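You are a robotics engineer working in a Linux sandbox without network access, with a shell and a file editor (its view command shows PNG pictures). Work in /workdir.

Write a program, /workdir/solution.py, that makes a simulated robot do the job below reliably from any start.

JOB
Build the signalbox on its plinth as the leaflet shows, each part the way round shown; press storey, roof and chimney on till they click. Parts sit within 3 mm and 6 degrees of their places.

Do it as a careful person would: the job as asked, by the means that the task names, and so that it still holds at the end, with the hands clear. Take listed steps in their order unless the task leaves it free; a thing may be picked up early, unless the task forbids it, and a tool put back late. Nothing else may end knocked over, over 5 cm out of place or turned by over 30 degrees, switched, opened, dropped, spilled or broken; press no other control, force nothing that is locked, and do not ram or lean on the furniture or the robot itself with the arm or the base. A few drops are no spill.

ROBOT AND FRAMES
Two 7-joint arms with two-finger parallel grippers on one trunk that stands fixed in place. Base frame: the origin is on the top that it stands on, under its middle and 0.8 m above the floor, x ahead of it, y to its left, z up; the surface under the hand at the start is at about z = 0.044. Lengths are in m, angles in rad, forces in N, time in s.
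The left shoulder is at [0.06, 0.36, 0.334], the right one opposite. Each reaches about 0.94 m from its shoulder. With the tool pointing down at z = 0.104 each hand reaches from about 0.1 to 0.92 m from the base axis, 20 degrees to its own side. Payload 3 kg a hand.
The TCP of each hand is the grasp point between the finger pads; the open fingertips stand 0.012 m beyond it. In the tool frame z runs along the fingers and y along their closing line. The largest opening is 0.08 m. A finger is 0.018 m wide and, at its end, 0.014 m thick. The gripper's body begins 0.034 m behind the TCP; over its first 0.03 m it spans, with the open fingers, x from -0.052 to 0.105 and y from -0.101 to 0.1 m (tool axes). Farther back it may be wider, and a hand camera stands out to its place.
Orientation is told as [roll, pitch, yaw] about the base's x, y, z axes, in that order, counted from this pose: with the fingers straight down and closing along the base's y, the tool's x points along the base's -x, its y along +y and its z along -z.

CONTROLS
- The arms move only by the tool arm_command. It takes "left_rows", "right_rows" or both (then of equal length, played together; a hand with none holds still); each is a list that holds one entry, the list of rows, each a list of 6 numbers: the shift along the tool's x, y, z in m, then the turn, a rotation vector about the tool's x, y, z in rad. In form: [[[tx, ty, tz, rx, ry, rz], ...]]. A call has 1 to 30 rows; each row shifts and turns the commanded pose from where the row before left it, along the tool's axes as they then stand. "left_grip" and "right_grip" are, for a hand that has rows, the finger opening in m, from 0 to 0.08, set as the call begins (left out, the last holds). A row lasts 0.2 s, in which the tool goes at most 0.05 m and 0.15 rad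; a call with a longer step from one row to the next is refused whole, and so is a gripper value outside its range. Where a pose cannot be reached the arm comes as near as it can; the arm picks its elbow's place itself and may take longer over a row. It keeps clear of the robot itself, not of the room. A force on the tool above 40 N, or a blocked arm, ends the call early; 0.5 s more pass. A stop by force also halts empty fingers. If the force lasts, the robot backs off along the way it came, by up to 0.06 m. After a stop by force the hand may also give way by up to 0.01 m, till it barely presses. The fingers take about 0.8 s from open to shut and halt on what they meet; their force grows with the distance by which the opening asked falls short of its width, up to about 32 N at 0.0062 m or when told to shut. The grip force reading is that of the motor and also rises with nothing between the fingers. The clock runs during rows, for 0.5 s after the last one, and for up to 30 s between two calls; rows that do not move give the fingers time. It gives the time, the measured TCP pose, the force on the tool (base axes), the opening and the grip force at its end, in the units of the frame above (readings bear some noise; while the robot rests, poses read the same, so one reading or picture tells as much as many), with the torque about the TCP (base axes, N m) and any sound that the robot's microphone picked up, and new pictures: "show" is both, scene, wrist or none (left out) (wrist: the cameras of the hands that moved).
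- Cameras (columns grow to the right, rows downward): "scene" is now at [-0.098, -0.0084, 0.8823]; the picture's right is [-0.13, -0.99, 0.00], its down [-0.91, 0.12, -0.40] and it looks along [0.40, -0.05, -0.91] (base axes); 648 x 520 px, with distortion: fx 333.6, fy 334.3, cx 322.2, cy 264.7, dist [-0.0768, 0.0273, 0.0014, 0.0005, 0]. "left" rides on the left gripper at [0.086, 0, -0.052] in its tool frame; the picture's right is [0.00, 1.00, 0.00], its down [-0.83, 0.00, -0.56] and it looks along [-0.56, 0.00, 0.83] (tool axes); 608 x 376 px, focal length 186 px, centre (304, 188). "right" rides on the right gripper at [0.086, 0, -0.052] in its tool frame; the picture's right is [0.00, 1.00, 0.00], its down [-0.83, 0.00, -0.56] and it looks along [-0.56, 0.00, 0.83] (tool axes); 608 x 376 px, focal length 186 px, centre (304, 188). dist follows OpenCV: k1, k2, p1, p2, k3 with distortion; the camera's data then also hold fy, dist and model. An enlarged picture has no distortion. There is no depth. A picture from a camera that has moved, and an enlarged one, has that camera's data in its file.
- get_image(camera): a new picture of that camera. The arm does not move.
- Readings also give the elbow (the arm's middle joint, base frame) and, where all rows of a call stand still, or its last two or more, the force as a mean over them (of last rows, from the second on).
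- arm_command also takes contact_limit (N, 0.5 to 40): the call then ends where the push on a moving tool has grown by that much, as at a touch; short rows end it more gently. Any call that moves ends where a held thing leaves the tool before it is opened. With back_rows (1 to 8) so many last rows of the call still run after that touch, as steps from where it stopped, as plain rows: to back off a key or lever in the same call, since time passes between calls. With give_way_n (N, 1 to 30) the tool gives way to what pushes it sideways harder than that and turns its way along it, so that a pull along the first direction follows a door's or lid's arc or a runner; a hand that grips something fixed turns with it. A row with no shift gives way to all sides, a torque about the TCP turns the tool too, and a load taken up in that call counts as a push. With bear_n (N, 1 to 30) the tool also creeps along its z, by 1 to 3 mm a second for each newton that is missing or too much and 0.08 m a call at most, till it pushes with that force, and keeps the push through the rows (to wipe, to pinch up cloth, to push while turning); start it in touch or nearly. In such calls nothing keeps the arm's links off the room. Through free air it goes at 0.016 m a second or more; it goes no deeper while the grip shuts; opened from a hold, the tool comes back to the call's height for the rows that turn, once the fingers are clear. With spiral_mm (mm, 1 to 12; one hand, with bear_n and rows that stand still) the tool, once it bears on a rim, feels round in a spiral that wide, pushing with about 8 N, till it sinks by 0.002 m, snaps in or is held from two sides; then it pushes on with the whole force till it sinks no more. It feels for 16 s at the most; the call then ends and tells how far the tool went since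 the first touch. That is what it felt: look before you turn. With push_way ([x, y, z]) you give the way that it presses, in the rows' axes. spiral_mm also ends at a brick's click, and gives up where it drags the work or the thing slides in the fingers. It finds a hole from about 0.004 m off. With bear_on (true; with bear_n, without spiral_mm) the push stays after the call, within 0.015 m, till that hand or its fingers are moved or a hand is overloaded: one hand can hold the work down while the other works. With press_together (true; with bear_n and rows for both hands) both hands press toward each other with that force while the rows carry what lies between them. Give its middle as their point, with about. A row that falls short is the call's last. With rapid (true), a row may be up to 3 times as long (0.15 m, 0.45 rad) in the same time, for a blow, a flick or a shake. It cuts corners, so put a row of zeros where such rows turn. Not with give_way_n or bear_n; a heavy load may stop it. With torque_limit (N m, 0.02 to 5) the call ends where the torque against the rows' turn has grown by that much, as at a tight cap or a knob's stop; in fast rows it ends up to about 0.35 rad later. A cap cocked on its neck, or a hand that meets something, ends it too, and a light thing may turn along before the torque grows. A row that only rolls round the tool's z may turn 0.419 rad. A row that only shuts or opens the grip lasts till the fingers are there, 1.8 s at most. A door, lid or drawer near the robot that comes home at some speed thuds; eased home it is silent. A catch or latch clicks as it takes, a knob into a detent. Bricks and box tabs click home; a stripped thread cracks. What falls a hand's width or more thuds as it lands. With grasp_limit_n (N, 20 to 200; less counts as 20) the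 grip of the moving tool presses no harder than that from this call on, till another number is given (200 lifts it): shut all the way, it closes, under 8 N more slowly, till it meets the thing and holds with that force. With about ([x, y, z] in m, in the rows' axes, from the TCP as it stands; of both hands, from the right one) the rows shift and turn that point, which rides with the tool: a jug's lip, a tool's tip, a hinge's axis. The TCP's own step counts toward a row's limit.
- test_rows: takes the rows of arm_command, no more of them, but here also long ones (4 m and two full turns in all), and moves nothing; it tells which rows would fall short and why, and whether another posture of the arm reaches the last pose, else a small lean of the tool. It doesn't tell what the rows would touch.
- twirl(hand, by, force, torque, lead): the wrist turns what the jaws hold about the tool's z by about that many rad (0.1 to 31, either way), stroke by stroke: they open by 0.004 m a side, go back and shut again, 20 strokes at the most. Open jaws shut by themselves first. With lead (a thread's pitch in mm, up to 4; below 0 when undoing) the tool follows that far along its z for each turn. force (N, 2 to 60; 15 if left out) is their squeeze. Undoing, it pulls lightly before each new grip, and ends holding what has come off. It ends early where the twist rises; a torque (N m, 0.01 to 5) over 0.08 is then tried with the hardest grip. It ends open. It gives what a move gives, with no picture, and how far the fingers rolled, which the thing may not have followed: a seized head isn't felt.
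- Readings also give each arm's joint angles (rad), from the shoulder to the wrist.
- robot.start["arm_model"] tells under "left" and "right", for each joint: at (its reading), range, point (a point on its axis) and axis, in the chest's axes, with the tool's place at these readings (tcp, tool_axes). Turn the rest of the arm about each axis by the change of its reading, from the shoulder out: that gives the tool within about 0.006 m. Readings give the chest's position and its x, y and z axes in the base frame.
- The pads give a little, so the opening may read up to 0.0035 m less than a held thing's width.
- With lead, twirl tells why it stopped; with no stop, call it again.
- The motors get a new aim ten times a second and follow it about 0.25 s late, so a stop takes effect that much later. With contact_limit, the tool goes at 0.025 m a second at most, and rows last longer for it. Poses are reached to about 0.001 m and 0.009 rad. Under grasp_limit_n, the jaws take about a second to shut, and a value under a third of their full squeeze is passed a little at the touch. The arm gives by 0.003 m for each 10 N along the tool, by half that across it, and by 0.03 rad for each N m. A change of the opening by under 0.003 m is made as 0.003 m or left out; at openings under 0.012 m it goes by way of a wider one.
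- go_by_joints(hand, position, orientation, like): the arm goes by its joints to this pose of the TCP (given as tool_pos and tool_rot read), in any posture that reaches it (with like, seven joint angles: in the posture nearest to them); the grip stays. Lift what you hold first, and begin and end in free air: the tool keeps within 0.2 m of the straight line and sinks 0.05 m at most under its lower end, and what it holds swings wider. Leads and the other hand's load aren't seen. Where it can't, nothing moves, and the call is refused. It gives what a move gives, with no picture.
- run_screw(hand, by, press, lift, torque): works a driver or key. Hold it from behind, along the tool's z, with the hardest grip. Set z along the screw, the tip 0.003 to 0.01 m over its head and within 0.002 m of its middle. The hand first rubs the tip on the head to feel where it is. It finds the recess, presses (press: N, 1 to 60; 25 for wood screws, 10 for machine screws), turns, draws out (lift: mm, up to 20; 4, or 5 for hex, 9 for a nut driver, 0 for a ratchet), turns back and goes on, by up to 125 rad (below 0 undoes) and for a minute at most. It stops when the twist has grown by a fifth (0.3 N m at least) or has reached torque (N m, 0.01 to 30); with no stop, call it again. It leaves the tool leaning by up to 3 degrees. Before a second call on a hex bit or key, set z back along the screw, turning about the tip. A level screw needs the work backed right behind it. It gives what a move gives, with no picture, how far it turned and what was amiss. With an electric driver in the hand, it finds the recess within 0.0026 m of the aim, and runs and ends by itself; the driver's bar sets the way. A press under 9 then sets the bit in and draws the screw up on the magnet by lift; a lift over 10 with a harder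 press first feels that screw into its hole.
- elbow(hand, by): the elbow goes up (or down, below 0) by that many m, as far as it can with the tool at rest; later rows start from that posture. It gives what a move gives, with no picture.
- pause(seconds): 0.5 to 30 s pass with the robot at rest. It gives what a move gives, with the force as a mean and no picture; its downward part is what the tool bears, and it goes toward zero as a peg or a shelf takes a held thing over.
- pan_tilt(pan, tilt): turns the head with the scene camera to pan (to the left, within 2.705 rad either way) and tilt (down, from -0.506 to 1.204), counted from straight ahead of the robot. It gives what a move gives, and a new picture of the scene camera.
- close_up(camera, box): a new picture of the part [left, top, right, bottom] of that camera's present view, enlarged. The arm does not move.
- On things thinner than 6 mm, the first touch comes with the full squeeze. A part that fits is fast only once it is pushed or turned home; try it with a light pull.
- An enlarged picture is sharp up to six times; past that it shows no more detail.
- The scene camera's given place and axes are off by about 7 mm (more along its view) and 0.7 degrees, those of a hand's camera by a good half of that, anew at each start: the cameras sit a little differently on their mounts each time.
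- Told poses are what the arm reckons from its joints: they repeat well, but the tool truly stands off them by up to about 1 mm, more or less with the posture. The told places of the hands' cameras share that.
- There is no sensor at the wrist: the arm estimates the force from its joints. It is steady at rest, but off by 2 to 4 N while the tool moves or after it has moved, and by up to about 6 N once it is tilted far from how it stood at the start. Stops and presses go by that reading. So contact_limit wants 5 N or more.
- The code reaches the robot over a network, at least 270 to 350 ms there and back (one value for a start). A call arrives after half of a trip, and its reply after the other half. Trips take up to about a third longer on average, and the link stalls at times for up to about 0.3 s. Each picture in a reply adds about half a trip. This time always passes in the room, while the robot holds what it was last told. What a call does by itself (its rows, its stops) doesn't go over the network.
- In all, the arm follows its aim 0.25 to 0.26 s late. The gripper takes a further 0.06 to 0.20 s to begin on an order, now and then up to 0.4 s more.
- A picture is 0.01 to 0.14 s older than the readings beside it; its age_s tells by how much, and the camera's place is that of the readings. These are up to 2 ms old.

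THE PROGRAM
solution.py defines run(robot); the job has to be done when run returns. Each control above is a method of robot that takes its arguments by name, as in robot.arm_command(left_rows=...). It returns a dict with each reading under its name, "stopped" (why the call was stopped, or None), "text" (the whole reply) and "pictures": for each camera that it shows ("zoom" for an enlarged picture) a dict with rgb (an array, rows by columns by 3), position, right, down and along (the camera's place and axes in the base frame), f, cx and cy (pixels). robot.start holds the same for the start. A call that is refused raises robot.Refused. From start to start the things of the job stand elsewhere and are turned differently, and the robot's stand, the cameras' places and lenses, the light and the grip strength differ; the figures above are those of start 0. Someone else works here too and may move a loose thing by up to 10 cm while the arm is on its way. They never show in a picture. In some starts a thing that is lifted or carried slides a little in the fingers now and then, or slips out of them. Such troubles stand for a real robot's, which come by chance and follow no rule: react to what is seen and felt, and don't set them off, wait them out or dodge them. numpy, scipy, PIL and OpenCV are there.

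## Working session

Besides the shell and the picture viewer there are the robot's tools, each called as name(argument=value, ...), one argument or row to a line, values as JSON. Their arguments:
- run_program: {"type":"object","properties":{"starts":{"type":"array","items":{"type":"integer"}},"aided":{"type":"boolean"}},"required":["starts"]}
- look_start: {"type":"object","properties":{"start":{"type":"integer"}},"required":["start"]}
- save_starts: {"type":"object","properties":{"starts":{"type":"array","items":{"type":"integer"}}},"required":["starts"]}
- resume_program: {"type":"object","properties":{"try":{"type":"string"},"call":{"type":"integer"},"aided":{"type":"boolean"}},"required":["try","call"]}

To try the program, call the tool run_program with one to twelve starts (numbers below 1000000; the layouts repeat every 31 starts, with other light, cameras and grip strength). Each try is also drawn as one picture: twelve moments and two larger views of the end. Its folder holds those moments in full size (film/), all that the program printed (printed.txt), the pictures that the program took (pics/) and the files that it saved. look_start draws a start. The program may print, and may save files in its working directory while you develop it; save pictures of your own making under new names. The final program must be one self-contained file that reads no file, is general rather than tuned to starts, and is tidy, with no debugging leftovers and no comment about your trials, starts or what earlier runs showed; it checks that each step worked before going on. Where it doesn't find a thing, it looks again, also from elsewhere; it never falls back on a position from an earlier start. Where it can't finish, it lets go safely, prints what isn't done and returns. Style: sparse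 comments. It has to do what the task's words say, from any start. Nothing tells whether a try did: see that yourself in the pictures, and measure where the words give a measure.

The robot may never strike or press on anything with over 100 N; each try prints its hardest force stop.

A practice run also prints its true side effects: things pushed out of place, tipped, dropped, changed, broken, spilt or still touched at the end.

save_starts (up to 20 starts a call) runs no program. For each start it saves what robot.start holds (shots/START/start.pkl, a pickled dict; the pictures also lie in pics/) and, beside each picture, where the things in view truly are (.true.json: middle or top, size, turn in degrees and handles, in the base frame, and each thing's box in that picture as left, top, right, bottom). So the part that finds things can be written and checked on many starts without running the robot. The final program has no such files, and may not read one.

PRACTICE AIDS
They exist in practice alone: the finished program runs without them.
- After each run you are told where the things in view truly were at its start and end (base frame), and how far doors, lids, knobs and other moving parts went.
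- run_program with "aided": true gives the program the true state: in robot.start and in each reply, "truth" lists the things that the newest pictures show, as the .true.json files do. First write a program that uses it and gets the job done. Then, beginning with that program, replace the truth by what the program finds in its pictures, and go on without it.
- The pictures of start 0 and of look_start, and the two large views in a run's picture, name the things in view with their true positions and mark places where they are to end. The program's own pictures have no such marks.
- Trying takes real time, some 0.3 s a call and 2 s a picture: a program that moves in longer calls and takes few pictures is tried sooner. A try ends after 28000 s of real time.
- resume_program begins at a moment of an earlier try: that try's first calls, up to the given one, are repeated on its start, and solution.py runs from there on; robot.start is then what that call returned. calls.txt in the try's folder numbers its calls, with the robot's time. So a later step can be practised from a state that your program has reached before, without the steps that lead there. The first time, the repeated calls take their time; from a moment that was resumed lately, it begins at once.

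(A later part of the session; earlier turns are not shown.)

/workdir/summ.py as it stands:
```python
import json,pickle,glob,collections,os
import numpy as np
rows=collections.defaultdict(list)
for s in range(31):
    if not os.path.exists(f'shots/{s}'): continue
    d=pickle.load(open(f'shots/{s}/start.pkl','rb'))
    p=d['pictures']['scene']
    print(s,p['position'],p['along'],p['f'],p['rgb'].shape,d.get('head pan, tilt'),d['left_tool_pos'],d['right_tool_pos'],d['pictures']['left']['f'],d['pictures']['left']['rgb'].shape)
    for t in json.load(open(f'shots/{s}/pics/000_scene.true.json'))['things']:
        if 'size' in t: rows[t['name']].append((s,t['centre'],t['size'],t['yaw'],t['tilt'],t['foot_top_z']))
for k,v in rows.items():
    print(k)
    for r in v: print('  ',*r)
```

```bash
cd /workdir; python3 summ.py | tail -n +32 | sed 's/, /,/g' | awk '{ if (NF>4 && $1 ~ /^[0-9]+$/) printf "%s %s y%s t%s | ", $1,$2,$4,$5; else printf "\n%s\n",$0}'
```

```text
long blind wall
0 [0.497,0.26,0.044] y-90.0 t0 | 1 [0.497,0.21,0.044] y-90.0 t0 | 2 [0.497,0.26,0.044] y-90.0 t0 | 3 [0.497,0.26,0.044] y-90.0 t0 | 4 [0.497,0.26,0.044] y-90.0 t0 | 5 [0.497,0.26,0.044] y-90.0 t0 | 6 [0.497,0.31,0.044] y-90.0 t0 | 7 [0.497,0.26,0.044] y-90.0 t0 | 8 [0.497,0.21,0.044] y-90.0 t0 | 9 [0.497,0.26,0.044] y-90.0 t0 | 10 [0.447,0.31,0.044] y-90.0 t0 | 11 [0.497,0.26,0.044] y-90.0 t0 | 12 [0.497,0.26,0.044] y-90.0 t0 | 13 [0.497,0.26,0.044] y-90.0 t0 | 14 [0.497,0.26,0.044] y-90.0 t0 | 15 [0.497,0.26,0.044] y-90.0 t0 | 16 [0.497,0.26,0.044] y-90.0 t0 | 17 [0.447,0.31,0.044] y-90.0 t0 | 18 [0.497,0.26,0.044] y-90.0 t0 | 19 [0.497,0.26,0.044] y-90.0 t0 | 20 [0.497,0.31,0.044] y-90.0 t0 | 21 [0.497,0.26,0.044] y-90.0 t0 | 22 [0.497,0.26,0.044] y-90.0 t0 | 23 [0.497,0.31,0.044] y-90.0 t0 |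 24 [0.497,0.26,0.044] y-90.0 t0 | 25 [0.497,0.26,0.044] y-90.0 t0 | 26 [0.497,0.26,0.044] y-90.0 t0 | 27 [0.497,0.26,0.044] y-90.0 t0 | 28 [0.497,0.26,0.044] y-90.0 t0 | 29 [0.497,0.26,0.044] y-90.0 t0 | 30 [0.497,0.26,0.044] y-90.0 t0 | 
short blind wall
0 [0.407,0.26,0.044] y-90.0 t0 | 1 [0.407,0.21,0.044] y-90.0 t0 | 2 [0.407,0.26,0.044] y-90.0 t0 | 3 [0.407,0.26,0.044] y-90.0 t0 | 4 [0.407,0.26,0.044] y-90.0 t0 | 5 [0.407,0.26,0.044] y-90.0 t0 | 6 [0.407,0.31,0.044] y-90.0 t0 | 7 [0.407,0.26,0.044] y-90.0 t0 | 8 [0.407,0.21,0.044] y-90.0 t0 | 9 [0.407,0.26,0.044] y-90.0 t0 | 10 [0.357,0.31,0.044] y-90.0 t0 | 11 [0.407,0.26,0.044] y-90.0 t0 | 12 [0.407,0.26,0.044] y-90.0 t0 | 13 [0.407,0.26,0.044] y-90.0 t0 | 14 [0.407,0.26,0.044] y-90.0 t0 | 15 [0.407,0.26,0.044] y-90.0 t0 | 16 [0.407,0.26,0.044] y-90.0 t0 | 17 [0.357,0.31,0.044] y-90.0 t0 | 18 [0.407,0.26,0.044] y-90.0 t0 | 19 [0.407,0.26,0.044] y-90.0 t0 | 20 [0.407,0.31,0.044] y-90.0 t0 | 21 [0.407,0.26,0.044] y-90.0 t0 | 22 [0.407,0.26,0.044] y-90.0 t0 | 23 [0.407,0.31,0.044] y-90.0 t0 | 24 [0.407,0.26,0.044] y-90.0 t0 | 25 [0.407,0.26,0.044] y-90.0 t0 | 26 [0.407,0.26,0.044] y-90.0 t0 | 27 [0.407,0.26,0.044] y-90.0 t0 | 28 [0.407,0.26,0.044] y-90.0 t0 | 29 [0.407,0.26,0.044] y-90.0 t0 | 30 [0.407,0.26,0.044] y-90.0 t0 | 
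door wall
0 [0.362,0.26,0.044] y-90.0 t0 | 1 [0.362,0.21,0.044] y-90.0 t0 | 2 [0.362,0.26,0.044] y-90.0 t0 | 3 [0.362,0.26,0.044] y-90.0 t0 | 4 [0.362,0.26,0.044] y-90.0 t0 | 5 [0.362,0.26,0.044] y-90.0 t0 | 6 [0.362,0.31,0.044] y-90.0 t0 | 7 [0.362,0.26,0.044] y-90.0 t0 | 8 [0.362,0.21,0.044] y-90.0 t0 | 9 [0.362,0.26,0.044] y-90.0 t0 | 10 [0.312,0.31,0.044] y-90.0 t0 | 11 [0.362,0.26,0.044] y-90.0 t0 | 12 [0.362,0.26,0.044] y-90.0 t0 | 13 [0.362,0.26,0.044] y-90.0 t0 | 14 [0.362,0.26,0.044] y-90.0 t0 | 15 [0.362,0.26,0.044] y-90.0 t0 | 16 [0.362,0.26,0.044] y-90.0 t0 | 17 [0.312,0.31,0.044] y-90.0 t0 | 18 [0.362,0.26,0.044] y-90.0 t0 | 19 [0.362,0.26,0.044] y-90.0 t0 | 20 [0.362,0.31,0.044] y-90.0 t0 | 21 [0.362,0.26,0.044] y-90.0 t0 | 22 [0.362,0.26,0.044] y-90.0 t0 | 23 [0.362,0.31,0.044] y-90.0 t0 | 24 [0.362,0.26,0.044] y-90.0 t0 | 25 [0.362,0.26,0.044] y-90.0 t0 | 26 [0.362,0.26,0.044] y-90.0 t0 | 27 [0.362,0.26,0.044] y-90.0 t0 | 28 [0.362,0.26,0.044] y-90.0 t0 | 29 [0.362,0.26,0.044] y-90.0 t0 | 30 [0.362,0.26,0.044] y-90.0 t0 | 
window wall
0 [0.452,0.26,0.044] y-90.0 t0 | 1 [0.452,0.21,0.044] y-90.0 t0 | 2 [0.452,0.26,0.044] y-90.0 t0 | 3 [0.452,0.26,0.044] y-90.0 t0 | 4 [0.452,0.26,0.044] y-90.0 t0 | 5 [0.452,0.26,0.044] y-90.0 t0 | 6 [0.452,0.31,0.044] y-90.0 t0 | 7 [0.452,0.26,0.044] y-90.0 t0 | 8 [0.452,0.21,0.044] y-90.0 t0 | 9 [0.452,0.26,0.044] y-90.0 t0 | 10 [0.402,0.31,0.044] y-90.0 t0 | 11 [0.452,0.26,0.044] y-90.0 t0 | 12 [0.452,0.26,0.044] y-90.0 t0 | 13 [0.452,0.26,0.044] y-90.0 t0 | 14 [0.452,0.26,0.044] y-90.0 t0 | 15 [0.452,0.26,0.044] y-90.0 t0 | 16 [0.452,0.26,0.044] y-90.0 t0 | 17 [0.402,0.31,0.044] y-90.0 t0 | 18 [0.452,0.26,0.044] y-90.0 t0 | 19 [0.452,0.26,0.044] y-90.0 t0 | 20 [0.452,0.31,0.044] y-90.0 t0 | 21 [0.452,0.26,0.044] y-90.0 t0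 | 22 [0.452,0.26,0.044] y-90.0 t0 | 23 [0.452,0.31,0.044] y-90.0 t0 | 24 [0.452,0.26,0.044] y-90.0 t0 | 25 [0.452,0.26,0.044] y-90.0 t0 | 26 [0.452,0.26,0.044] y-90.0 t0 | 27 [0.452,0.26,0.044] y-90.0 t0 | 28 [0.452,0.26,0.044] y-90.0 t0 | 29 [0.452,0.26,0.044] y-90.0 t0 | 30 [0.452,0.26,0.044] y-90.0 t0 | 
plank floor
0 [0.194,0.246,0.02] y1.0 t14 | 1 [0.179,0.252,0.018] y53.0 t11 | 2 [0.173,0.205,0.013] y78.0 t8 | 3 [0.189,0.273,0.019] y41.0 t12 | 4 [0.271,0.308,0.023] y179.0 t0 | 5 [0.372,0.359,0.018] y82.0 t11 | 6 [0.279,0.35,0.023] y-23.0 t0 | 7 [0.234,0.328,0.023] y-117.0 t0 | 8 [0.261,0.239,0.023] y8.0 t0 | 9 [0.231,0.315,0.023] y-140.0 t0 | 10 [0.246,0.365,0.023] y-113.0 t0 | 11 [0.252,0.334,0.022] y68.0 t16 | 12 [0.232,0.28,0.023] y-172.0 t0 | 13 [0.321,0.336,0.021] y-3.0 t29 | 14 [0.208,0.281,0.023] y-88.0 t0 | 15 [0.256,0.289,0.023] y25.0 t0 | 16 [0.367,0.356,0.013] y180.0 t11 | 17 [0.248,0.36,0.023] y79.0 t0 | 18 [0.239,0.236,0.023] y-178.0 t0 | 19 [0.231,0.288,0.023] y42.0 t0 | 20 [0.254,0.389,0.021] y42.0 t15 | 21 [0.209,0.32,0.023] y-125.0 t0 | 22 [0.221,0.252,0.023] y151.0 t0 | 23 [0.307,0.354,0.023] y-90.0 t0 | 24 [0.305,0.342,0.02] y-92.0 t15 | 25 [0.288,0.339,0.021] y-107.0 t14 | 26 [0.355,0.349,0.018] y12.0 t17 | 27 [0.266,0.311,0.023] y82.0 t0 | 28 [0.197,0.285,0.02] y-104.0 t20 | 29 [0.268,0.167,0.023] y91.0 t0 | 30 [0.179,-0.059,0.013] y93.0 t10 | 
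lever frame
0 [0.17,0.054,0.02] y85.0 t0 | 1 [0.17,-0.296,0.02] y-78.0 t0 | 2 [0.158,-0.042,0.02] y126.0 t0 | 3 [0.261,0.053,0.034] y-45.0 t0 | 4 [0.162,-0.251,0.02] y-155.0 t0 | 5 [0.211,-0.278,0.034] y135.0 t0 | 6 [0.169,-0.12,0.02] y-175.0 t0 | 7 [0.174,-0.213,0.02] y-56.0 t0 | 8 [0.216,-0.453,0.034] y2.0 t0 | 9 [0.263,-0.05,0.034] y-154.0 t0 | 10 [0.249,-0.106,0.034] y-47.0 t0 | 11 [0.306,-0.232,0.034] y104.0 t0 | 12 [0.166,-0.198,0.02] y-58.0 t0 | 13 [0.209,-0.205,0.034] y79.0 t0 | 14 [0.221,-0.368,0.034] y137.0 t0 | 15 [0.171,-0.189,0.006] y-63.0 t90 | 16 [0.211,-0.452,0.034] y112.0 t0 | 17 [0.253,-0.116,0.034] y128.0 t0 | 18 [0.315,-0.176,0.034] y-98.0 t0 | 19 [0.163,0.045,0.02] y29.0 t0 | 20 [0.264,-0.141,0.034] y113.0 t0 | 21 [0.299,-0.201,0.034] y-127.0 t0 | 22 [0.182,-0.221,0.027] y-152.0 t18 | 23 [0.171,0.067,0.02] y-162.0 t0 | 24 [0.195,-0.273,0.02] y97.0 t0 | 25 [0.182,-0.313,0.02] y92.0 t0 | 26 [0.34,0.011,0.034] y-41.0 t0 | 27 [0.186,-0.196,0.027] y166.0 t19 | 28 [0.244,-0.231,0.034] y-74.0 t0 | 29 [0.258,-0.196,0.034] y-179.0 t0 | 30 [0.171,-0.261,0.006] y89.0 t90 | 
black model heater
0 [0.257,-0.31,0.036] y-90.0 t0 | 1 [0.257,-0.36,0.036] y-90.0 t0 | 2 [0.253,-0.455,0.036] y141.0 t0 | 3 [0.257,-0.31,0.036] y-90.0 t0 | 4 [0.257,-0.31,0.036] y-90.0 t0 | 5 [0.257,-0.31,0.036] y-90.0 t0 | 6 [0.257,-0.26,0.036] y-90.0 t0 | 7 [0.257,-0.31,0.036] y-90.0 t0 | 8 [0.257,-0.36,0.036] y-90.0 t0 | 9 [0.257,-0.31,0.036] y-90.0 t0 | 10 [0.207,-0.26,0.036] y-90.0 t0 | 11 [0.257,-0.31,0.036] y-90.0 t0 | 12 [0.257,-0.31,0.036] y-90.0 t0 | 13 [0.257,-0.31,0.036] y-90.0 t0 | 14 [0.257,-0.31,0.036] y-90.0 t0 | 15 [0.279,-0.459,0.036] y18.0 t0 | 16 [0.257,-0.31,0.036] y-90.0 t0 | 17 [0.207,-0.26,0.036] y-90.0 t0 | 18 [0.257,-0.31,0.036] y-90.0 t0 | 19 [0.257,-0.31,0.036] y-90.0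 t0 | 20 [0.257,-0.26,0.036] y-90.0 t0 | 21 [0.257,-0.31,0.036] y-90.0 t0 | 22 [0.257,-0.31,0.036] y-90.0 t0 | 23 [0.257,-0.26,0.036] y-90.0 t0 | 24 [0.257,-0.31,0.036] y-90.0 t0 | 25 [0.256,-0.455,0.036] y-52.0 t0 | 26 [0.257,-0.31,0.036] y-90.0 t0 | 27 [0.257,-0.31,0.036] y-90.0 t0 | 28 [0.257,-0.31,0.036] y-90.0 t0 | 29 [0.247,-0.464,0.036] y-9.0 t0 | 30 [0.257,-0.31,0.036] y-90.0 t0 | 
green staircase
0 [0.332,0.018,0.046] y151.0 t0 | 1 [0.296,-0.286,0.046] y-17.0 t0 | 2 [0.161,-0.225,0.032] y-67.0 t0 | 3 [0.179,-0.016,0.039] y132.0 t16 | 4 [0.183,-0.162,0.032] y25.0 t0 | 5 [0.293,-0.175,0.046] y125.0 t0 | 6 [0.222,-0.384,0.046] y-168.0 t0 | 7 [0.167,0.159,0.032] y149.0 t0 | 8 [0.144,-0.211,0.011] y98.0 t90 | 9 [0.277,0.143,0.046] y122.0 t0 | 10 [0.1,0.058,0.032] y-38.0 t0 | 11 [0.162,-0.086,0.032] y-73.0 t0 | 12 [0.339,0.117,0.046] y-14.0 t0 | 13 [0.162,-0.185,0.032] y178.0 t0 | 14 [0.172,-0.154,0.032] y-14.0 t0 | 15 [0.184,-0.302,0.032] y-179.0 t0 | 16 [0.216,-0.255,0.046] y-167.0 t0 | 17 [0.122,-0.011,0.032] y-163.0 t0 | 18 [0.153,-0.053,0.032] y-50.0 t0 | 19 [0.215,-0.255,0.046] y-114.0 t0 | 20 [0.17,-0.218,0.032] y71.0 t0 | 21 [0.177,-0.129,0.032] y-37.0 t0 | 22 [0.155,-0.107,0.032] y-39.0 t0 | 23 [0.205,-0.162,0.046] y-50.0 t0 | 24 [0.238,-0.17,0.046] y-94.0 t0 | 25 [0.181,-0.22,0.032] y163.0 t0 | 26 [0.151,0.109,0.011] y75.0 t90 | 27 [0.179,-0.16,0.039] y89.0 t16 | 28 [0.16,-0.144,0.032] y-105.0 t0 | 29 [0.182,-0.269,0.04] y85.0 t17 | 30 [0.158,0.106,0.032] y-20.0 t0 | 
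glazed storey
0 [0.27,0.138,0.042] y91.0 t0 | 1 [0.16,0.036,0.028] y-81.0 t0 | 2 [0.295,0.103,0.042] y-17.0 t0 | 3 [0.159,0.142,0.036] y172.0 t8 | 4 [0.176,0.169,0.037] y112.0 t11 | 5 [0.161,0.17,0.036] y-174.0 t8 | 6 [0.176,0.232,0.037] y-163.0 t9 | 7 [0.316,0.148,0.042] y107.0 t0 | 8 [0.241,0.022,0.042] y-19.0 t0 | 9 [0.174,-0.11,0.028] y-89.0 t0 | 10 [0.239,0.163,0.042] y122.0 t0 | 11 [0.301,0.11,0.042] y-113.0 t0 | 12 [0.21,0.127,0.042] y-49.0 t0 | 13 [0.208,0.12,0.042] y12.0 t0 | 14 [0.258,0.133,0.042] y78.0 t0 | 15 [0.163,0.106,0.036] y24.0 t8 | 16 [0.286,0.273,0.042] y-8.0 t0 | 17 [0.26,0.169,0.042] y-5.0 t0 | 18 [0.158,-0.2,0.036] y-11.0 t8 | 19 [0.3,0.151,0.042] y-137.0 t0 | 20 [0.304,0.18,0.042] y-169.0 t0 | 21 [0.191,0.106,0.039] y113.0 t14 | 22 [0.22,0.125,0.042] y-144.0 t0 | 23 [0.246,0.141,0.042] y85.0 t0 | 24 [0.155,0.118,0.028] y110.0 t0 | 25 [0.209,0.08,0.042] y-179.0 t0 | 26 [0.269,0.11,0.042] y-90.0 t0 | 27 [0.222,0.108,0.042] y-96.0 t0 | 28 [0.179,0.135,0.036] y96.0 t19 | 30 [0.315,0.126,0.042] y77.0 t0 | 
slate roof
0 [0.242,-0.054,0.031] y-105.0 t0 | 1 [0.169,-0.118,0.021] y-88.0 t9 | 2 [0.269,-0.048,0.031] y-90.0 t0 | 3 [0.197,-0.19,0.029] y11.0 t13 | 4 [0.217,-0.029,0.031] y110.0 t0 | 5 [0.164,-0.067,0.021] y83.0 t9 | 6 [0.263,0.02,0.031] y-113.0 t0 | 7 [0.189,-0.049,0.028] y6.0 t12 | 8 [0.269,-0.098,0.031] y-90.0 t0 | 9 [0.164,0.125,0.025] y-179.0 t9 | 10 [0.219,0.002,0.031] y-90.0 t0 | 11 [0.267,-0.093,0.031] y-105.0 t0 | 12 [0.216,-0.054,0.031] y-30.0 t0 | 13 [0.212,-0.032,0.031] y36.0 t0 | 14 [0.239,-0.027,0.031] y-97.0 t0 | 15 [0.232,-0.058,0.031] y124.0 t0 | 16 [0.22,-0.119,0.031] y91.0 t0 | 17 [0.115,-0.162,0.021] y81.0 t9 | 18 [0.24,0.093,0.031] y106.0 t0 | 19 [0.26,-0.094,0.031] y-175.0 t0 | 20 [0.245,0.069,0.031] y-162.0 t0 | 21 [0.219,-0.017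,0.031] y8.0 t0 | 22 [0.269,-0.048,0.031] y-90.0 t0 | 23 [0.247,-0.037,0.031] y-93.0 t0 | 24 [0.197,-0.056,0.029] y-117.0 t16 | 25 [0.242,-0.069,0.031] y148.0 t0 | 26 [0.2,-0.078,0.03] y-66.0 t18 | 27 [0.261,-0.067,0.031] y171.0 t0 | 28 [0.23,-0.053,0.031] y28.0 t0 | 29 [0.235,-0.079,0.031] y168.0 t0 | 30 [0.186,0.218,0.027] y179.0 t12 | 
brick chimney
0 [0.243,-0.459,0.022] y-154.0 t87 | 1 [0.313,-0.474,0.022] y68.0 t87 | 2 [0.274,-0.273,0.022] y-175.0 t87 | 3 [0.322,-0.307,0.022] y-1.0 t87 | 4 [0.278,-0.403,0.022] y35.0 t87 | 5 [0.261,-0.429,0.022] y146.0 t87 | 6 [0.304,-0.267,0.022] y66.0 t87 | 7 [0.307,-0.26,0.022] y-168.0 t87 | 8 [0.295,-0.428,0.022] y-7.0 t87 | 9 [0.315,-0.432,0.022] y-169.0 t87 | 10 [0.258,-0.29,0.022] y89.0 t87 | 11 [0.291,-0.323,0.022] y-163.0 t87 | 12 [0.241,-0.424,0.022] y51.0 t87 | 13 [0.314,-0.313,0.022] y-161.0 t87 | 14 [0.297,-0.448,0.022] y-130.0 t87 | 15 [0.258,-0.389,0.022] y22.0 t87 | 16 [0.304,-0.385,0.022] y-75.0 t87 | 17 [0.262,-0.386,0.022] y54.0 t87 | 18 [0.312,-0.301,0.022] y27.0 t87 | 19 [0.233,-0.356,0.022] y100.0 t87 | 20 [0.235,-0.216,0.022] y-115.0 t87 | 21 [0.256,-0.429,0.022] y-55.0 t87 | 22 [0.258,-0.422,0.022] y107.0 t87 | 23 [0.3,-0.298,0.022] y85.0 t87 | 24 [0.247,-0.418,0.022] y160.0 t87 | 25 [0.29,-0.292,0.022] y79.0 t87 | 26 [0.265,-0.45,0.022] y-90.0 t87 | 27 [0.263,-0.398,0.022] y-177.0 t87 | 28 [0.285,-0.307,0.022] y-170.0 t87 | 29 [0.233,-0.341,0.022] y-118.0 t87 | 30 [0.304,-0.336,0.022] y28.0 t87 | 
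tied bundle of pipes
2 [0.577,-0.116,0.072] y-90.0 t0 | 3 [0.577,-0.117,0.072] y-90.0 t0 | 4 [0.577,-0.117,0.072] y-90.0 t0 | 5 [0.577,-0.116,0.072] y-90.0 t0 | 6 [0.577,-0.067,0.072] y-90.0 t0 | 7 [0.577,-0.116,0.072] y-90.0 t0 | 10 [0.527,-0.067,0.072] y-90.0 t0 | 11 [0.577,-0.116,0.072] y-90.0 t0 | 12 [0.577,-0.116,0.072] y-90.0 t0 | 14 [0.577,-0.116,0.072] y-90.0 t0 | 15 [0.577,-0.117,0.072] y-90.0 t0 | 16 [0.577,-0.117,0.072] y-90.0 t0 | 17 [0.527,-0.067,0.072] y-90.0 t0 | 18 [0.577,-0.117,0.072] y-90.0 t0 | 19 [0.577,-0.116,0.072] y-90.0 t0 | 20 [0.577,-0.066,0.072] y-90.0 t0 | 21 [0.577,-0.116,0.072] y-90.0 t0 | 22 [0.577,-0.116,0.072] y-90.0 t0 | 23 [0.577,-0.066,0.072] y-90.0 t0 | 24 [0.577,-0.116,0.072] y-90.0 t0 | 25 [0.577,-0.116,0.072] y-90.0 t0 | 27 [0.577,-0.117,0.072] y-90.0 t0 | 
pipe with the small wire loop
2 [0.613,-0.105,0.071] y-90.0 t0 | 3 [0.613,-0.105,0.071] y-90.0 t0 | 4 [0.613,-0.105,0.071] y-90.0 t0 | 5 [0.613,-0.105,0.071] y-90.0 t0 | 6 [0.613,-0.055,0.071] y-90.0 t0 | 7 [0.613,-0.105,0.071] y-90.0 t0 | 10 [0.563,-0.055,0.071] y-90.0 t0 | 11 [0.613,-0.105,0.071] y-90.0 t0 | 12 [0.613,-0.105,0.071] y-90.0 t0 | 14 [0.613,-0.105,0.071] y-90.0 t0 | 16 [0.613,-0.105,0.071] y-90.0 t0 | 17 [0.563,-0.055,0.071] y-90.0 t0 | 19 [0.613,-0.105,0.071] y-90.0 t0 | 20 [0.613,-0.055,0.071] y-90.0 t0 | 21 [0.613,-0.105,0.071] y-90.0 t0 | 22 [0.613,-0.105,0.071] y-90.0 t0 | 23 [0.613,-0.055,0.071] y-90.0 t0 | 24 [0.613,-0.105,0.071] y-90.0 t0 | 25 [0.613,-0.105,0.071] y-90.0 t0 | 27 [0.613,-0.105,0.071] y-90.0 t0 | 
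yellow wagon
2 [0.594,-0.122,0.04] y-90.0 t0 | 3 [0.594,-0.122,0.04] y-90.0 t0 | 4 [0.594,-0.122,0.04] y-90.0 t0 | 6 [0.594,-0.072,0.04] y-90.0 t0 | 7 [0.594,-0.122,0.04] y-90.0 t0 | 10 [0.544,-0.072,0.04] y-90.0 t0 | 12 [0.594,-0.122,0.04] y-90.0 t0 | 14 [0.594,-0.122,0.04] y-90.0 t0 | 16 [0.594,-0.122,0.04] y-90.0 t0 | 17 [0.544,-0.072,0.04] y-90.0 t0 | 18 [0.594,-0.122,0.04] y-90.0 t0 | 19 [0.594,-0.122,0.04] y-90.0 t0 | 20 [0.594,-0.072,0.04] y-90.0 t0 | 21 [0.594,-0.122,0.04] y-90.0 t0 | 23 [0.594,-0.072,0.04] y-90.0 t0 | 27 [0.594,-0.122,0.04] y-90.0 t0 | 
model yard hut
3 [0.691,-0.086,0.075] y-90.0 t0 | 4 [0.691,-0.086,0.075] y-90.0 t0 | 5 [0.691,-0.086,0.075] y-90.0 t0 | 10 [0.641,-0.036,0.075] y-90.0 t0 | 12 [0.691,-0.086,0.075] y-90.0 t0 | 17 [0.641,-0.036,0.075] y-90.0 t0 | 19 [0.691,-0.086,0.075] y-90.0 t0 | 20 [0.691,-0.036,0.075] y-90.0 t0 | 21 [0.691,-0.086,0.075] y-90.0 t0 | 23 [0.691,-0.036,0.075] y-90.0 t0 | 27 [0.691,-0.086,0.075] y-90.0 t0 | 
model goods shed
3 [0.755,-0.151,0.085] y-90.0 t0 | 4 [0.755,-0.151,0.085] y-90.0 t0 | 10 [0.705,-0.101,0.085] y-90.0 t0 | 14 [0.755,-0.15,0.085] y-90.0 t0 | 17 [0.705,-0.101,0.085] y-90.0 t0 | 19 [0.755,-0.15,0.085] y-90.0 t0 | 21 [0.755,-0.15,0.085] y-90.0 t0 | 
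leaflet
6 [0.44,-0.207,0.147] y-90.0 t0 | 7 [0.44,-0.257,0.147] y-90.0 t0 | 9 [0.44,-0.257,0.147] y-90.0 t0 | 12 [0.44,-0.257,0.147] y-90.0 t0 | 15 [0.44,-0.257,0.147] y-90.0 t0 | 16 [0.44,-0.257,0.147] y-90.0 t0 | 18 [0.44,-0.257,0.147] y-90.0 t0 | 20 [0.44,-0.207,0.147] y-90.0 t0 | 23 [0.44,-0.207,0.147] y-90.0 t0 | 24 [0.44,-0.257,0.147] y-90.0 t0 | 25 [0.44,-0.257,0.147] y-90.0 t0 | 27 [0.44,-0.257,0.147] y-90.0 t0 | 29 [0.44,-0.257,0.147] y-90.0 t0 | 
grey pipe
18 [0.564,-0.421,0.063] y-90.0 t0 | 
```

```bash
cd /workdir; cat > solution.py <<'E'
import numpy as np, json
from PIL import Image
def run(robot):
    def z(cam,box,name):
        r=robot.close_up(camera=cam,box=box)
        p=r['pictures']['zoom']
        print(name,{k:(v if k!='rgb' else v.shape) for k,v in p.items()}, r['time_s'] if 'time_s' in r else None)
        print(r['text'])
    z('scene',[315,155,550,340],'leaf')
    for i in range(3):
        for j in range(3):
            x=320+j*72;y=178+i*50
            z('scene',[x-15,y-12,x+93,y+75],'p')
    z('scene',[110,200,330,340],'plinth')
    z('scene',[205,220,315,320],'plinth')
    z('scene',[110,210,220,320],'walls')
    z('scene',[50,350,160,450],'floor')
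    z('scene',[175,370,285,460],'storey')
    z('scene',[270,370,380,460],'roof')
    z('scene',[390,310,500,400],'stair')
    z('scene',[450,330,560,420],'chim')
    z('scene',[380,390,490,470],'lever')
E
python3 -c "
import pickle
d=pickle.load(open('shots/1/start.pkl','rb'))
print(d['text'])"
```

```text
time_s: 0.0
left_tool_pos: [0.438, 0.2082, 0.3649]
left_tool_rot: [-0.002, 0.0, 0.0]
left_contact_force: [0.0, 0.0, 0.0]
left_torque: [0.0, 0.0, 0.0]
left_width: 0.08
left_gripper_force: 0.0
left_joint angles: [0.391, -0.456, -0.009, 2.449, -0.003, 1.147, 0.384]
left_elbow: [-0.0001, 0.385, 0.6539]
right_tool_pos: [0.6179, -0.2873, 0.3528]
right_tool_rot: [0.0, 0.0, 0.0]
right_contact_force: [0.0, 0.0, 0.0]
right_torque: [0.0, 0.0, 0.0]
right_width: 0.08
right_gripper_force: 0.0
right_joint angles: [0.07, 0.03, 0.059, 1.977, -0.002, 1.133, 0.131]
right_elbow: [0.1509, -0.349, 0.6468]
chest position: [-0.0001, 0.0002, 0.3339]
chest axes: [[1.0, -0.0002, 0.0], [0.0002, 1.0, 0.0], [0.0, 0.0, 1.0]]
```

run_program(
  starts=[1],
  aided=true,
)

```text
start 1: the program ran to its end; ended at 9 s after 19 calls; force stops 0; side effects: none; picture: runs/004_start1/film.png
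truly, at the start (base frame, m): long blind wall middle [0.497, 0.21, 0.044], turned -90.0 degrees; short blind wall middle [0.407, 0.21, 0.044], turned -90.0 degrees; door wall middle [0.362, 0.21, 0.044], turned -90.0 degrees; window wall middle [0.452, 0.21, 0.044], turned -90.0 degrees; plank floor middle [0.179, 0.252, 0.018], turned 53.0 degrees; lever frame middle [0.17, -0.296, 0.02], turned -78.0 degrees; black model heater middle [0.257, -0.36, 0.036], turned -90.0 degrees; green staircase middle [0.296, -0.286, 0.046], turned -17.0 degrees; glazed storey middle [0.16, 0.036, 0.028], turned -81.0 degrees; slate roof middle [0.169, -0.118, 0.021], turned -88.0 degrees; brick chimney middle [0.313, -0.474, 0.022], turned 68.0 degrees; stick push rod middle [0.655, -0.467, 0.261], turned to 0.0 degrees (shut 0.0, open 80.0); digger stick middle [0.628, -0.462, 0.229], turned to -0.0 degrees (shut 0.0, open 28.0); servo horn middle [0.626, -0.475, 0.238], turned to -0.0 degrees (shut 0.0, open 80.0); stick servo horn middle [0.661, -0.47, 0.237], turned to -0.0 degrees (shut 0.0, open 80.0); servo push rod middle [0.612, -0.472, 0.214], turned to 0.0 degrees (shut 0.0, open 80.0)
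truly, at the end (base frame, m): long blind wall middle [0.497, 0.21, 0.044], turned -90.0 degrees; short blind wall middle [0.407, 0.21, 0.044], turned -90.0 degrees; door wall middle [0.362, 0.21, 0.044], turned -90.0 degrees; window wall middle [0.452, 0.21, 0.044], turned -90.0 degrees; plank floor middle [0.179, 0.252, 0.018], turned 53.0 degrees; lever frame middle [0.17, -0.296, 0.02], turned -78.0 degrees; black model heater middle [0.257, -0.36, 0.036], turned -90.0 degrees; green staircase middle [0.296, -0.286, 0.046], turned -17.0 degrees; glazed storey middle [0.16, 0.036, 0.028], turned -81.0 degrees; slate roof middle [0.169, -0.118, 0.021], turned -88.0 degrees; brick chimney middle [0.313, -0.474, 0.022], turned 68.0 degrees; stick push rod middle [0.655, -0.467, 0.261], turned to 0.0 degrees (shut 0.0, open 80.0); digger stick middle [0.628, -0.462, 0.229], turned to -0.0 degrees (shut 0.0, open 28.0); servo horn middle [0.626, -0.475, 0.238], turned to -0.0 degrees (shut 0.0, open 80.0); stick servo horn middle [0.661, -0.47, 0.237], turned to -0.0 degrees (shut 0.0, open 80.0); servo push rod middle [0.612, -0.472, 0.214], turned to 0.0 degrees (shut 0.0, open 80.0)
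truly, parts that move: stick push rod turns from 0 (shut) to 80 (open) degrees: 0 at the start, 0 to 0 on the way, 0 at the end; digger stick turns from 0 (shut) to 28 (open) degrees: -0 at the start, -0 to -0 on the way, -0 at the end; servo horn turns from 0 (shut) to 80 (open) degrees: -0 at the start, -0 to -0 on the way, -0 at the end; stick servo horn turns from 0 (shut) to 80 (open) degrees: -0 at the start, -0 to -0 on the way, -0 at the end; servo push rod turns from 0 (shut) to 80 (open) degrees: 0 at the start, 0 to 0 on the way, 0 at the end
.0208]), 'right': array([ 0.0647, -0.9979,  0.    ]), 'down': array([-0.8677, -0.0563, -0.494 ]), 'along': array([ 0.4929,  0.032 , -0.8695]), 'f': 3158.0, 'cx': 647.7, 'cy': 232.6, 'age_s': 0.025, 'rgb': (520, 648, 3)} None
5.19 times; it has an f, cx and cy of its own
walls {'position': array([-0.1014, -0.1056,  1.0208]), 'right': array([ 0.0647, -0.9979,  0.    ]), 'down': array([-0.8677, -0.0563, -0.494 ]), 'along': array([ 0.4929,  0.032 , -0.8695]), 'f': 2854.4, 'cx': 1066.6, 'cy': 258.9, 'age_s': 0.033, 'rgb': (520, 648, 3)} None
4.69 times; it has an f, cx and cy of its own
floor {'position': array([-0.1014, -0.1056,  1.0208]), 'right': array([ 0.0647, -0.9979,  0.    ]), 'down': array([-0.8677, -0.0563, -0.494 ]), 'along': array([ 0.4929,  0.032 , -0.8695]), 'f': 3074.3, 'cx': 1437.9, 'cy': -432.4, 'age_s': 0.037, 'rgb': (520, 648, 3)} None
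5.05 times; it has an f, cx and cy of its own
storey {'position': array([-0.1014, -0.1056,  1.0208]), 'right': array([ 0.0647, -0.9979,  0.    ]), 'down': array([-0.8677, -0.0563, -0.494 ]), 'along': array([ 0.4929,  0.032 , -0.8695]), 'f': 3451.8, 'cx': 851.8, 'cy': -597.1, 'age_s': 0.031, 'rgb': (520, 648, 3)} None
5.67 times; it has an f, cx and cy of its own
roof {'position': array([-0.1014, -0.1056,  1.0208]), 'right': array([ 0.0647, -0.9979,  0.    ]), 'down': array([-0.8677, -0.0563, -0.494 ]), 'along': array([ 0.4929,  0.032 , -0.8695]), 'f': 3474.4, 'cx': 308.1, 'cy': -600.5, 'age_s': 0.026, 'rgb': (520, 648, 3)} None
5.71 times; it has an f, cx and cy of its own
stair {'position': array([-0.1014, -0.1056,  1.0208]), 'right': array([ 0.0647, -0.9979,  0.    ]), 'down': array([-0.8677, -0.0563, -0.494 ]), 'along': array([ 0.4929,  0.032 , -0.8695]), 'f': 3480.9, 'cx': -383.0, 'cy': -259.0, 'age_s': 0.043, 'rgb': (520, 648, 3)} None
5.72 times; it has an f, cx and cy of its own
chim {'position': array([-0.1014, -0.1056,  1.0208]), 'right': array([ 0.0647, -0.9979,  0.    ]), 'down': array([-0.8677, -0.0563, -0.494 ]), 'along': array([ 0.4929,  0.032 , -0.8695]), 'f': 3448.6, 'cx': -722.7, 'cy': -370.5, 'age_s': 0.048, 'rgb': (520, 648, 3)} None
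5.66 times; it has an f, cx and cy of its own
lever {'position': array([-0.1014, -0.1056,  1.0208]), 'right': array([ 0.0647, -0.9979,  0.    ]), 'down': array([-0.8677, -0.0563, -0.494 ]), 'along': array([ 0.4929,  0.032 , -0.8695]), 'f': 3526.6, 'cx': -336.0, 'cy': -704.1, 'age_s': 0.032, 'rgb': (520, 648, 3)} None
5.79 times; it has an f, cx and cy of its own
```

```bash
cd /workdir; ls runs/004_start1 runs/004_start1/pics runs/004_start1/film; cat runs/004_start1/calls.txt | head -30
```

```text
runs/004_start1:
calls.txt
film
film.png
pics
printed.txt
solution.py

runs/004_start1/film:
00_0s.png
01_0s.png
02_0s.png
03_5s.png
04_5s.png
05_5s.png
06_5s.png
07_5s.png
08_5s.png
09_9s.png
10_9s.png
11_9s.png

runs/004_start1/pics:
000_left.json
000_left.png
000_right.json
000_right.png
000_scene.json
000_scene.png
001_zoom.json
001_zoom.png
002_zoom.json
002_zoom.png
003_zoom.json
003_zoom.png
004_zoom.json
004_zoom.png
005_zoom.json
005_zoom.png
006_zoom.json
006_zoom.png
007_zoom.json
007_zoom.png
008_zoom.json
008_zoom.png
009_zoom.json
009_zoom.png
010_zoom.json
010_zoom.png
011_zoom.json
011_zoom.png
012_zoom.json
012_zoom.png
014_zoom.json
014_zoom.png
015_zoom.json
015_zoom.png
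016_zoom.json
016_zoom.png
017_zoom.json
017_zoom.png
018_zoom.json
018_zoom.png
019_zoom.json
019_zoom.png
020_zoom.json
020_zoom.png
1 0.2 s close_up
2 0.7 s close_up
3 1.1 s close_up
4 1.6 s close_up
5 2.0 s close_up
6 2.5 s close_up
7 3.0 s close_up
8 3.4 s close_up
9 3.9 s close_up
10 4.3 s close_up
11 4.8 s close_up
12 5.3 s close_up
13 5.8 s close_up
14 6.3 s close_up
15 6.7 s close_up
16 7.2 s close_up
17 7.6 s close_up
18 8.1 s close_up
19 8.6 s close_up
```

View /workdir/runs/004_start1/film.png

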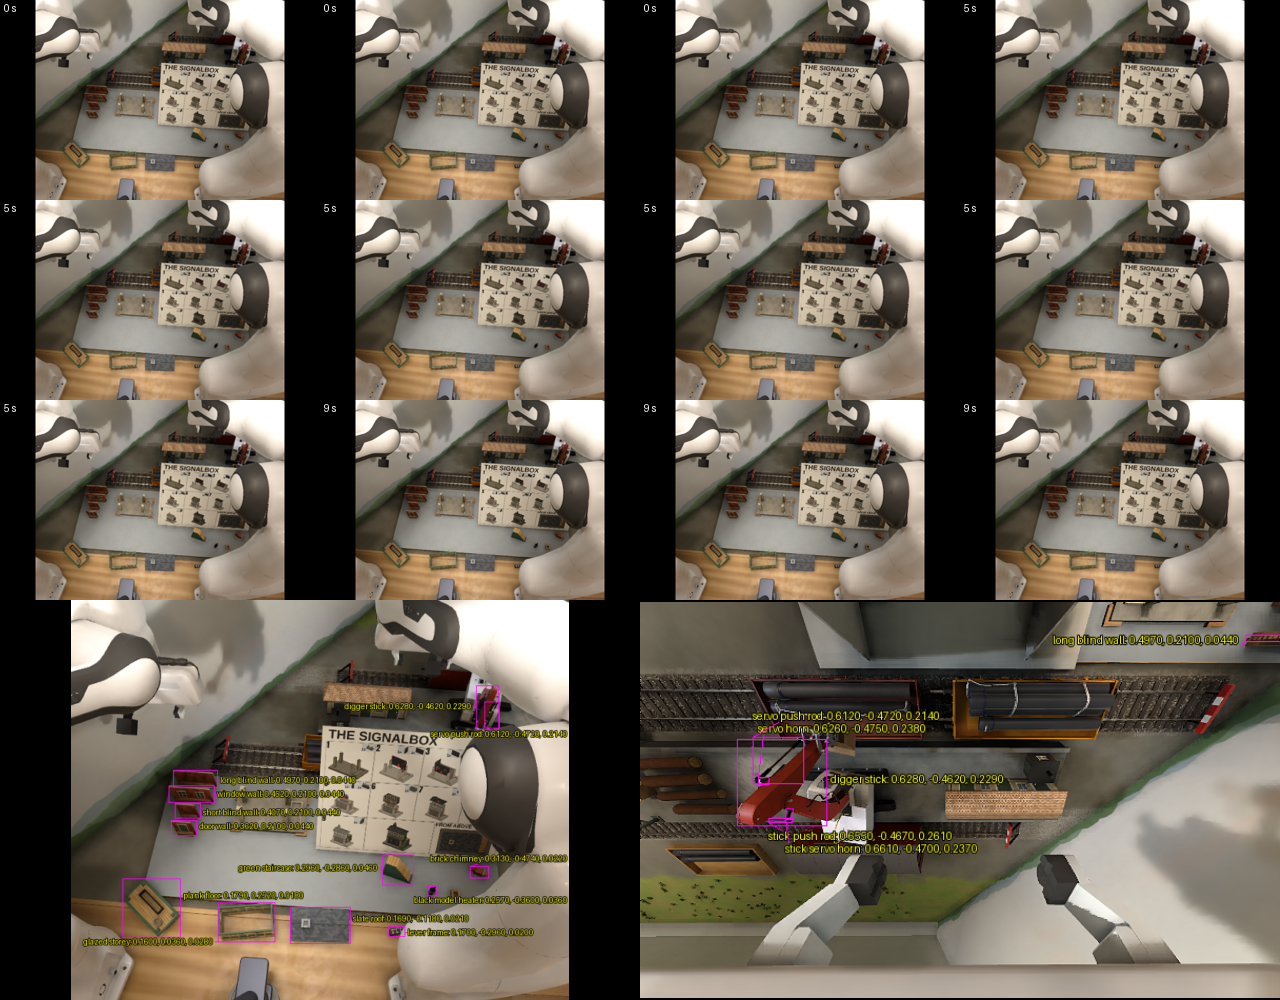

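```bash
cd /workdir; cat > mont.py <<'E'
import sys,cv2,numpy as np
def mont(files,out,cols=2,scale=1.0):
    ims=[cv2.imread(f) for f in files]
    h=max(i.shape[0] for i in ims); w=max(i.shape[1] for i in ims)
    rows=(len(ims)+cols-1)//cols
    M=np.zeros((rows*h,cols*w,3),np.uint8)
    for k,i in enumerate(ims):
        r,c=divmod(k,cols); M[r*h:r*h+i.shape[0],c*w:c*w+i.shape[1]]=i
        cv2.putText(M,'/'.join(files[k].split('/')[-3:]).replace('/pics',''),(c*w+4,r*h+14),0,0.45,(0,255,255),1)
    if scale!=1: M=cv2.resize(M,None,fx=scale,fy=scale,interpolation=cv2.INTER_AREA if scale<1 else cv2.INTER_CUBIC)
    cv2.imwrite(out,M)
if __name__=='__main__':
    mont(sys.argv[4:],sys.argv[1],int(sys.argv[2]),float(sys.argv[3]))
E
P=runs/004_start1/pics; mkdir -p v; python3 mont.py v/a.png 3 1 $P/00[2-9]_zoom.png $P/010_zoom.png;  python3 mont.py v/b.png 3 1 $P/01[1-9]_zoom.png $P/020_zoom.png
```

```text
(no output)
```

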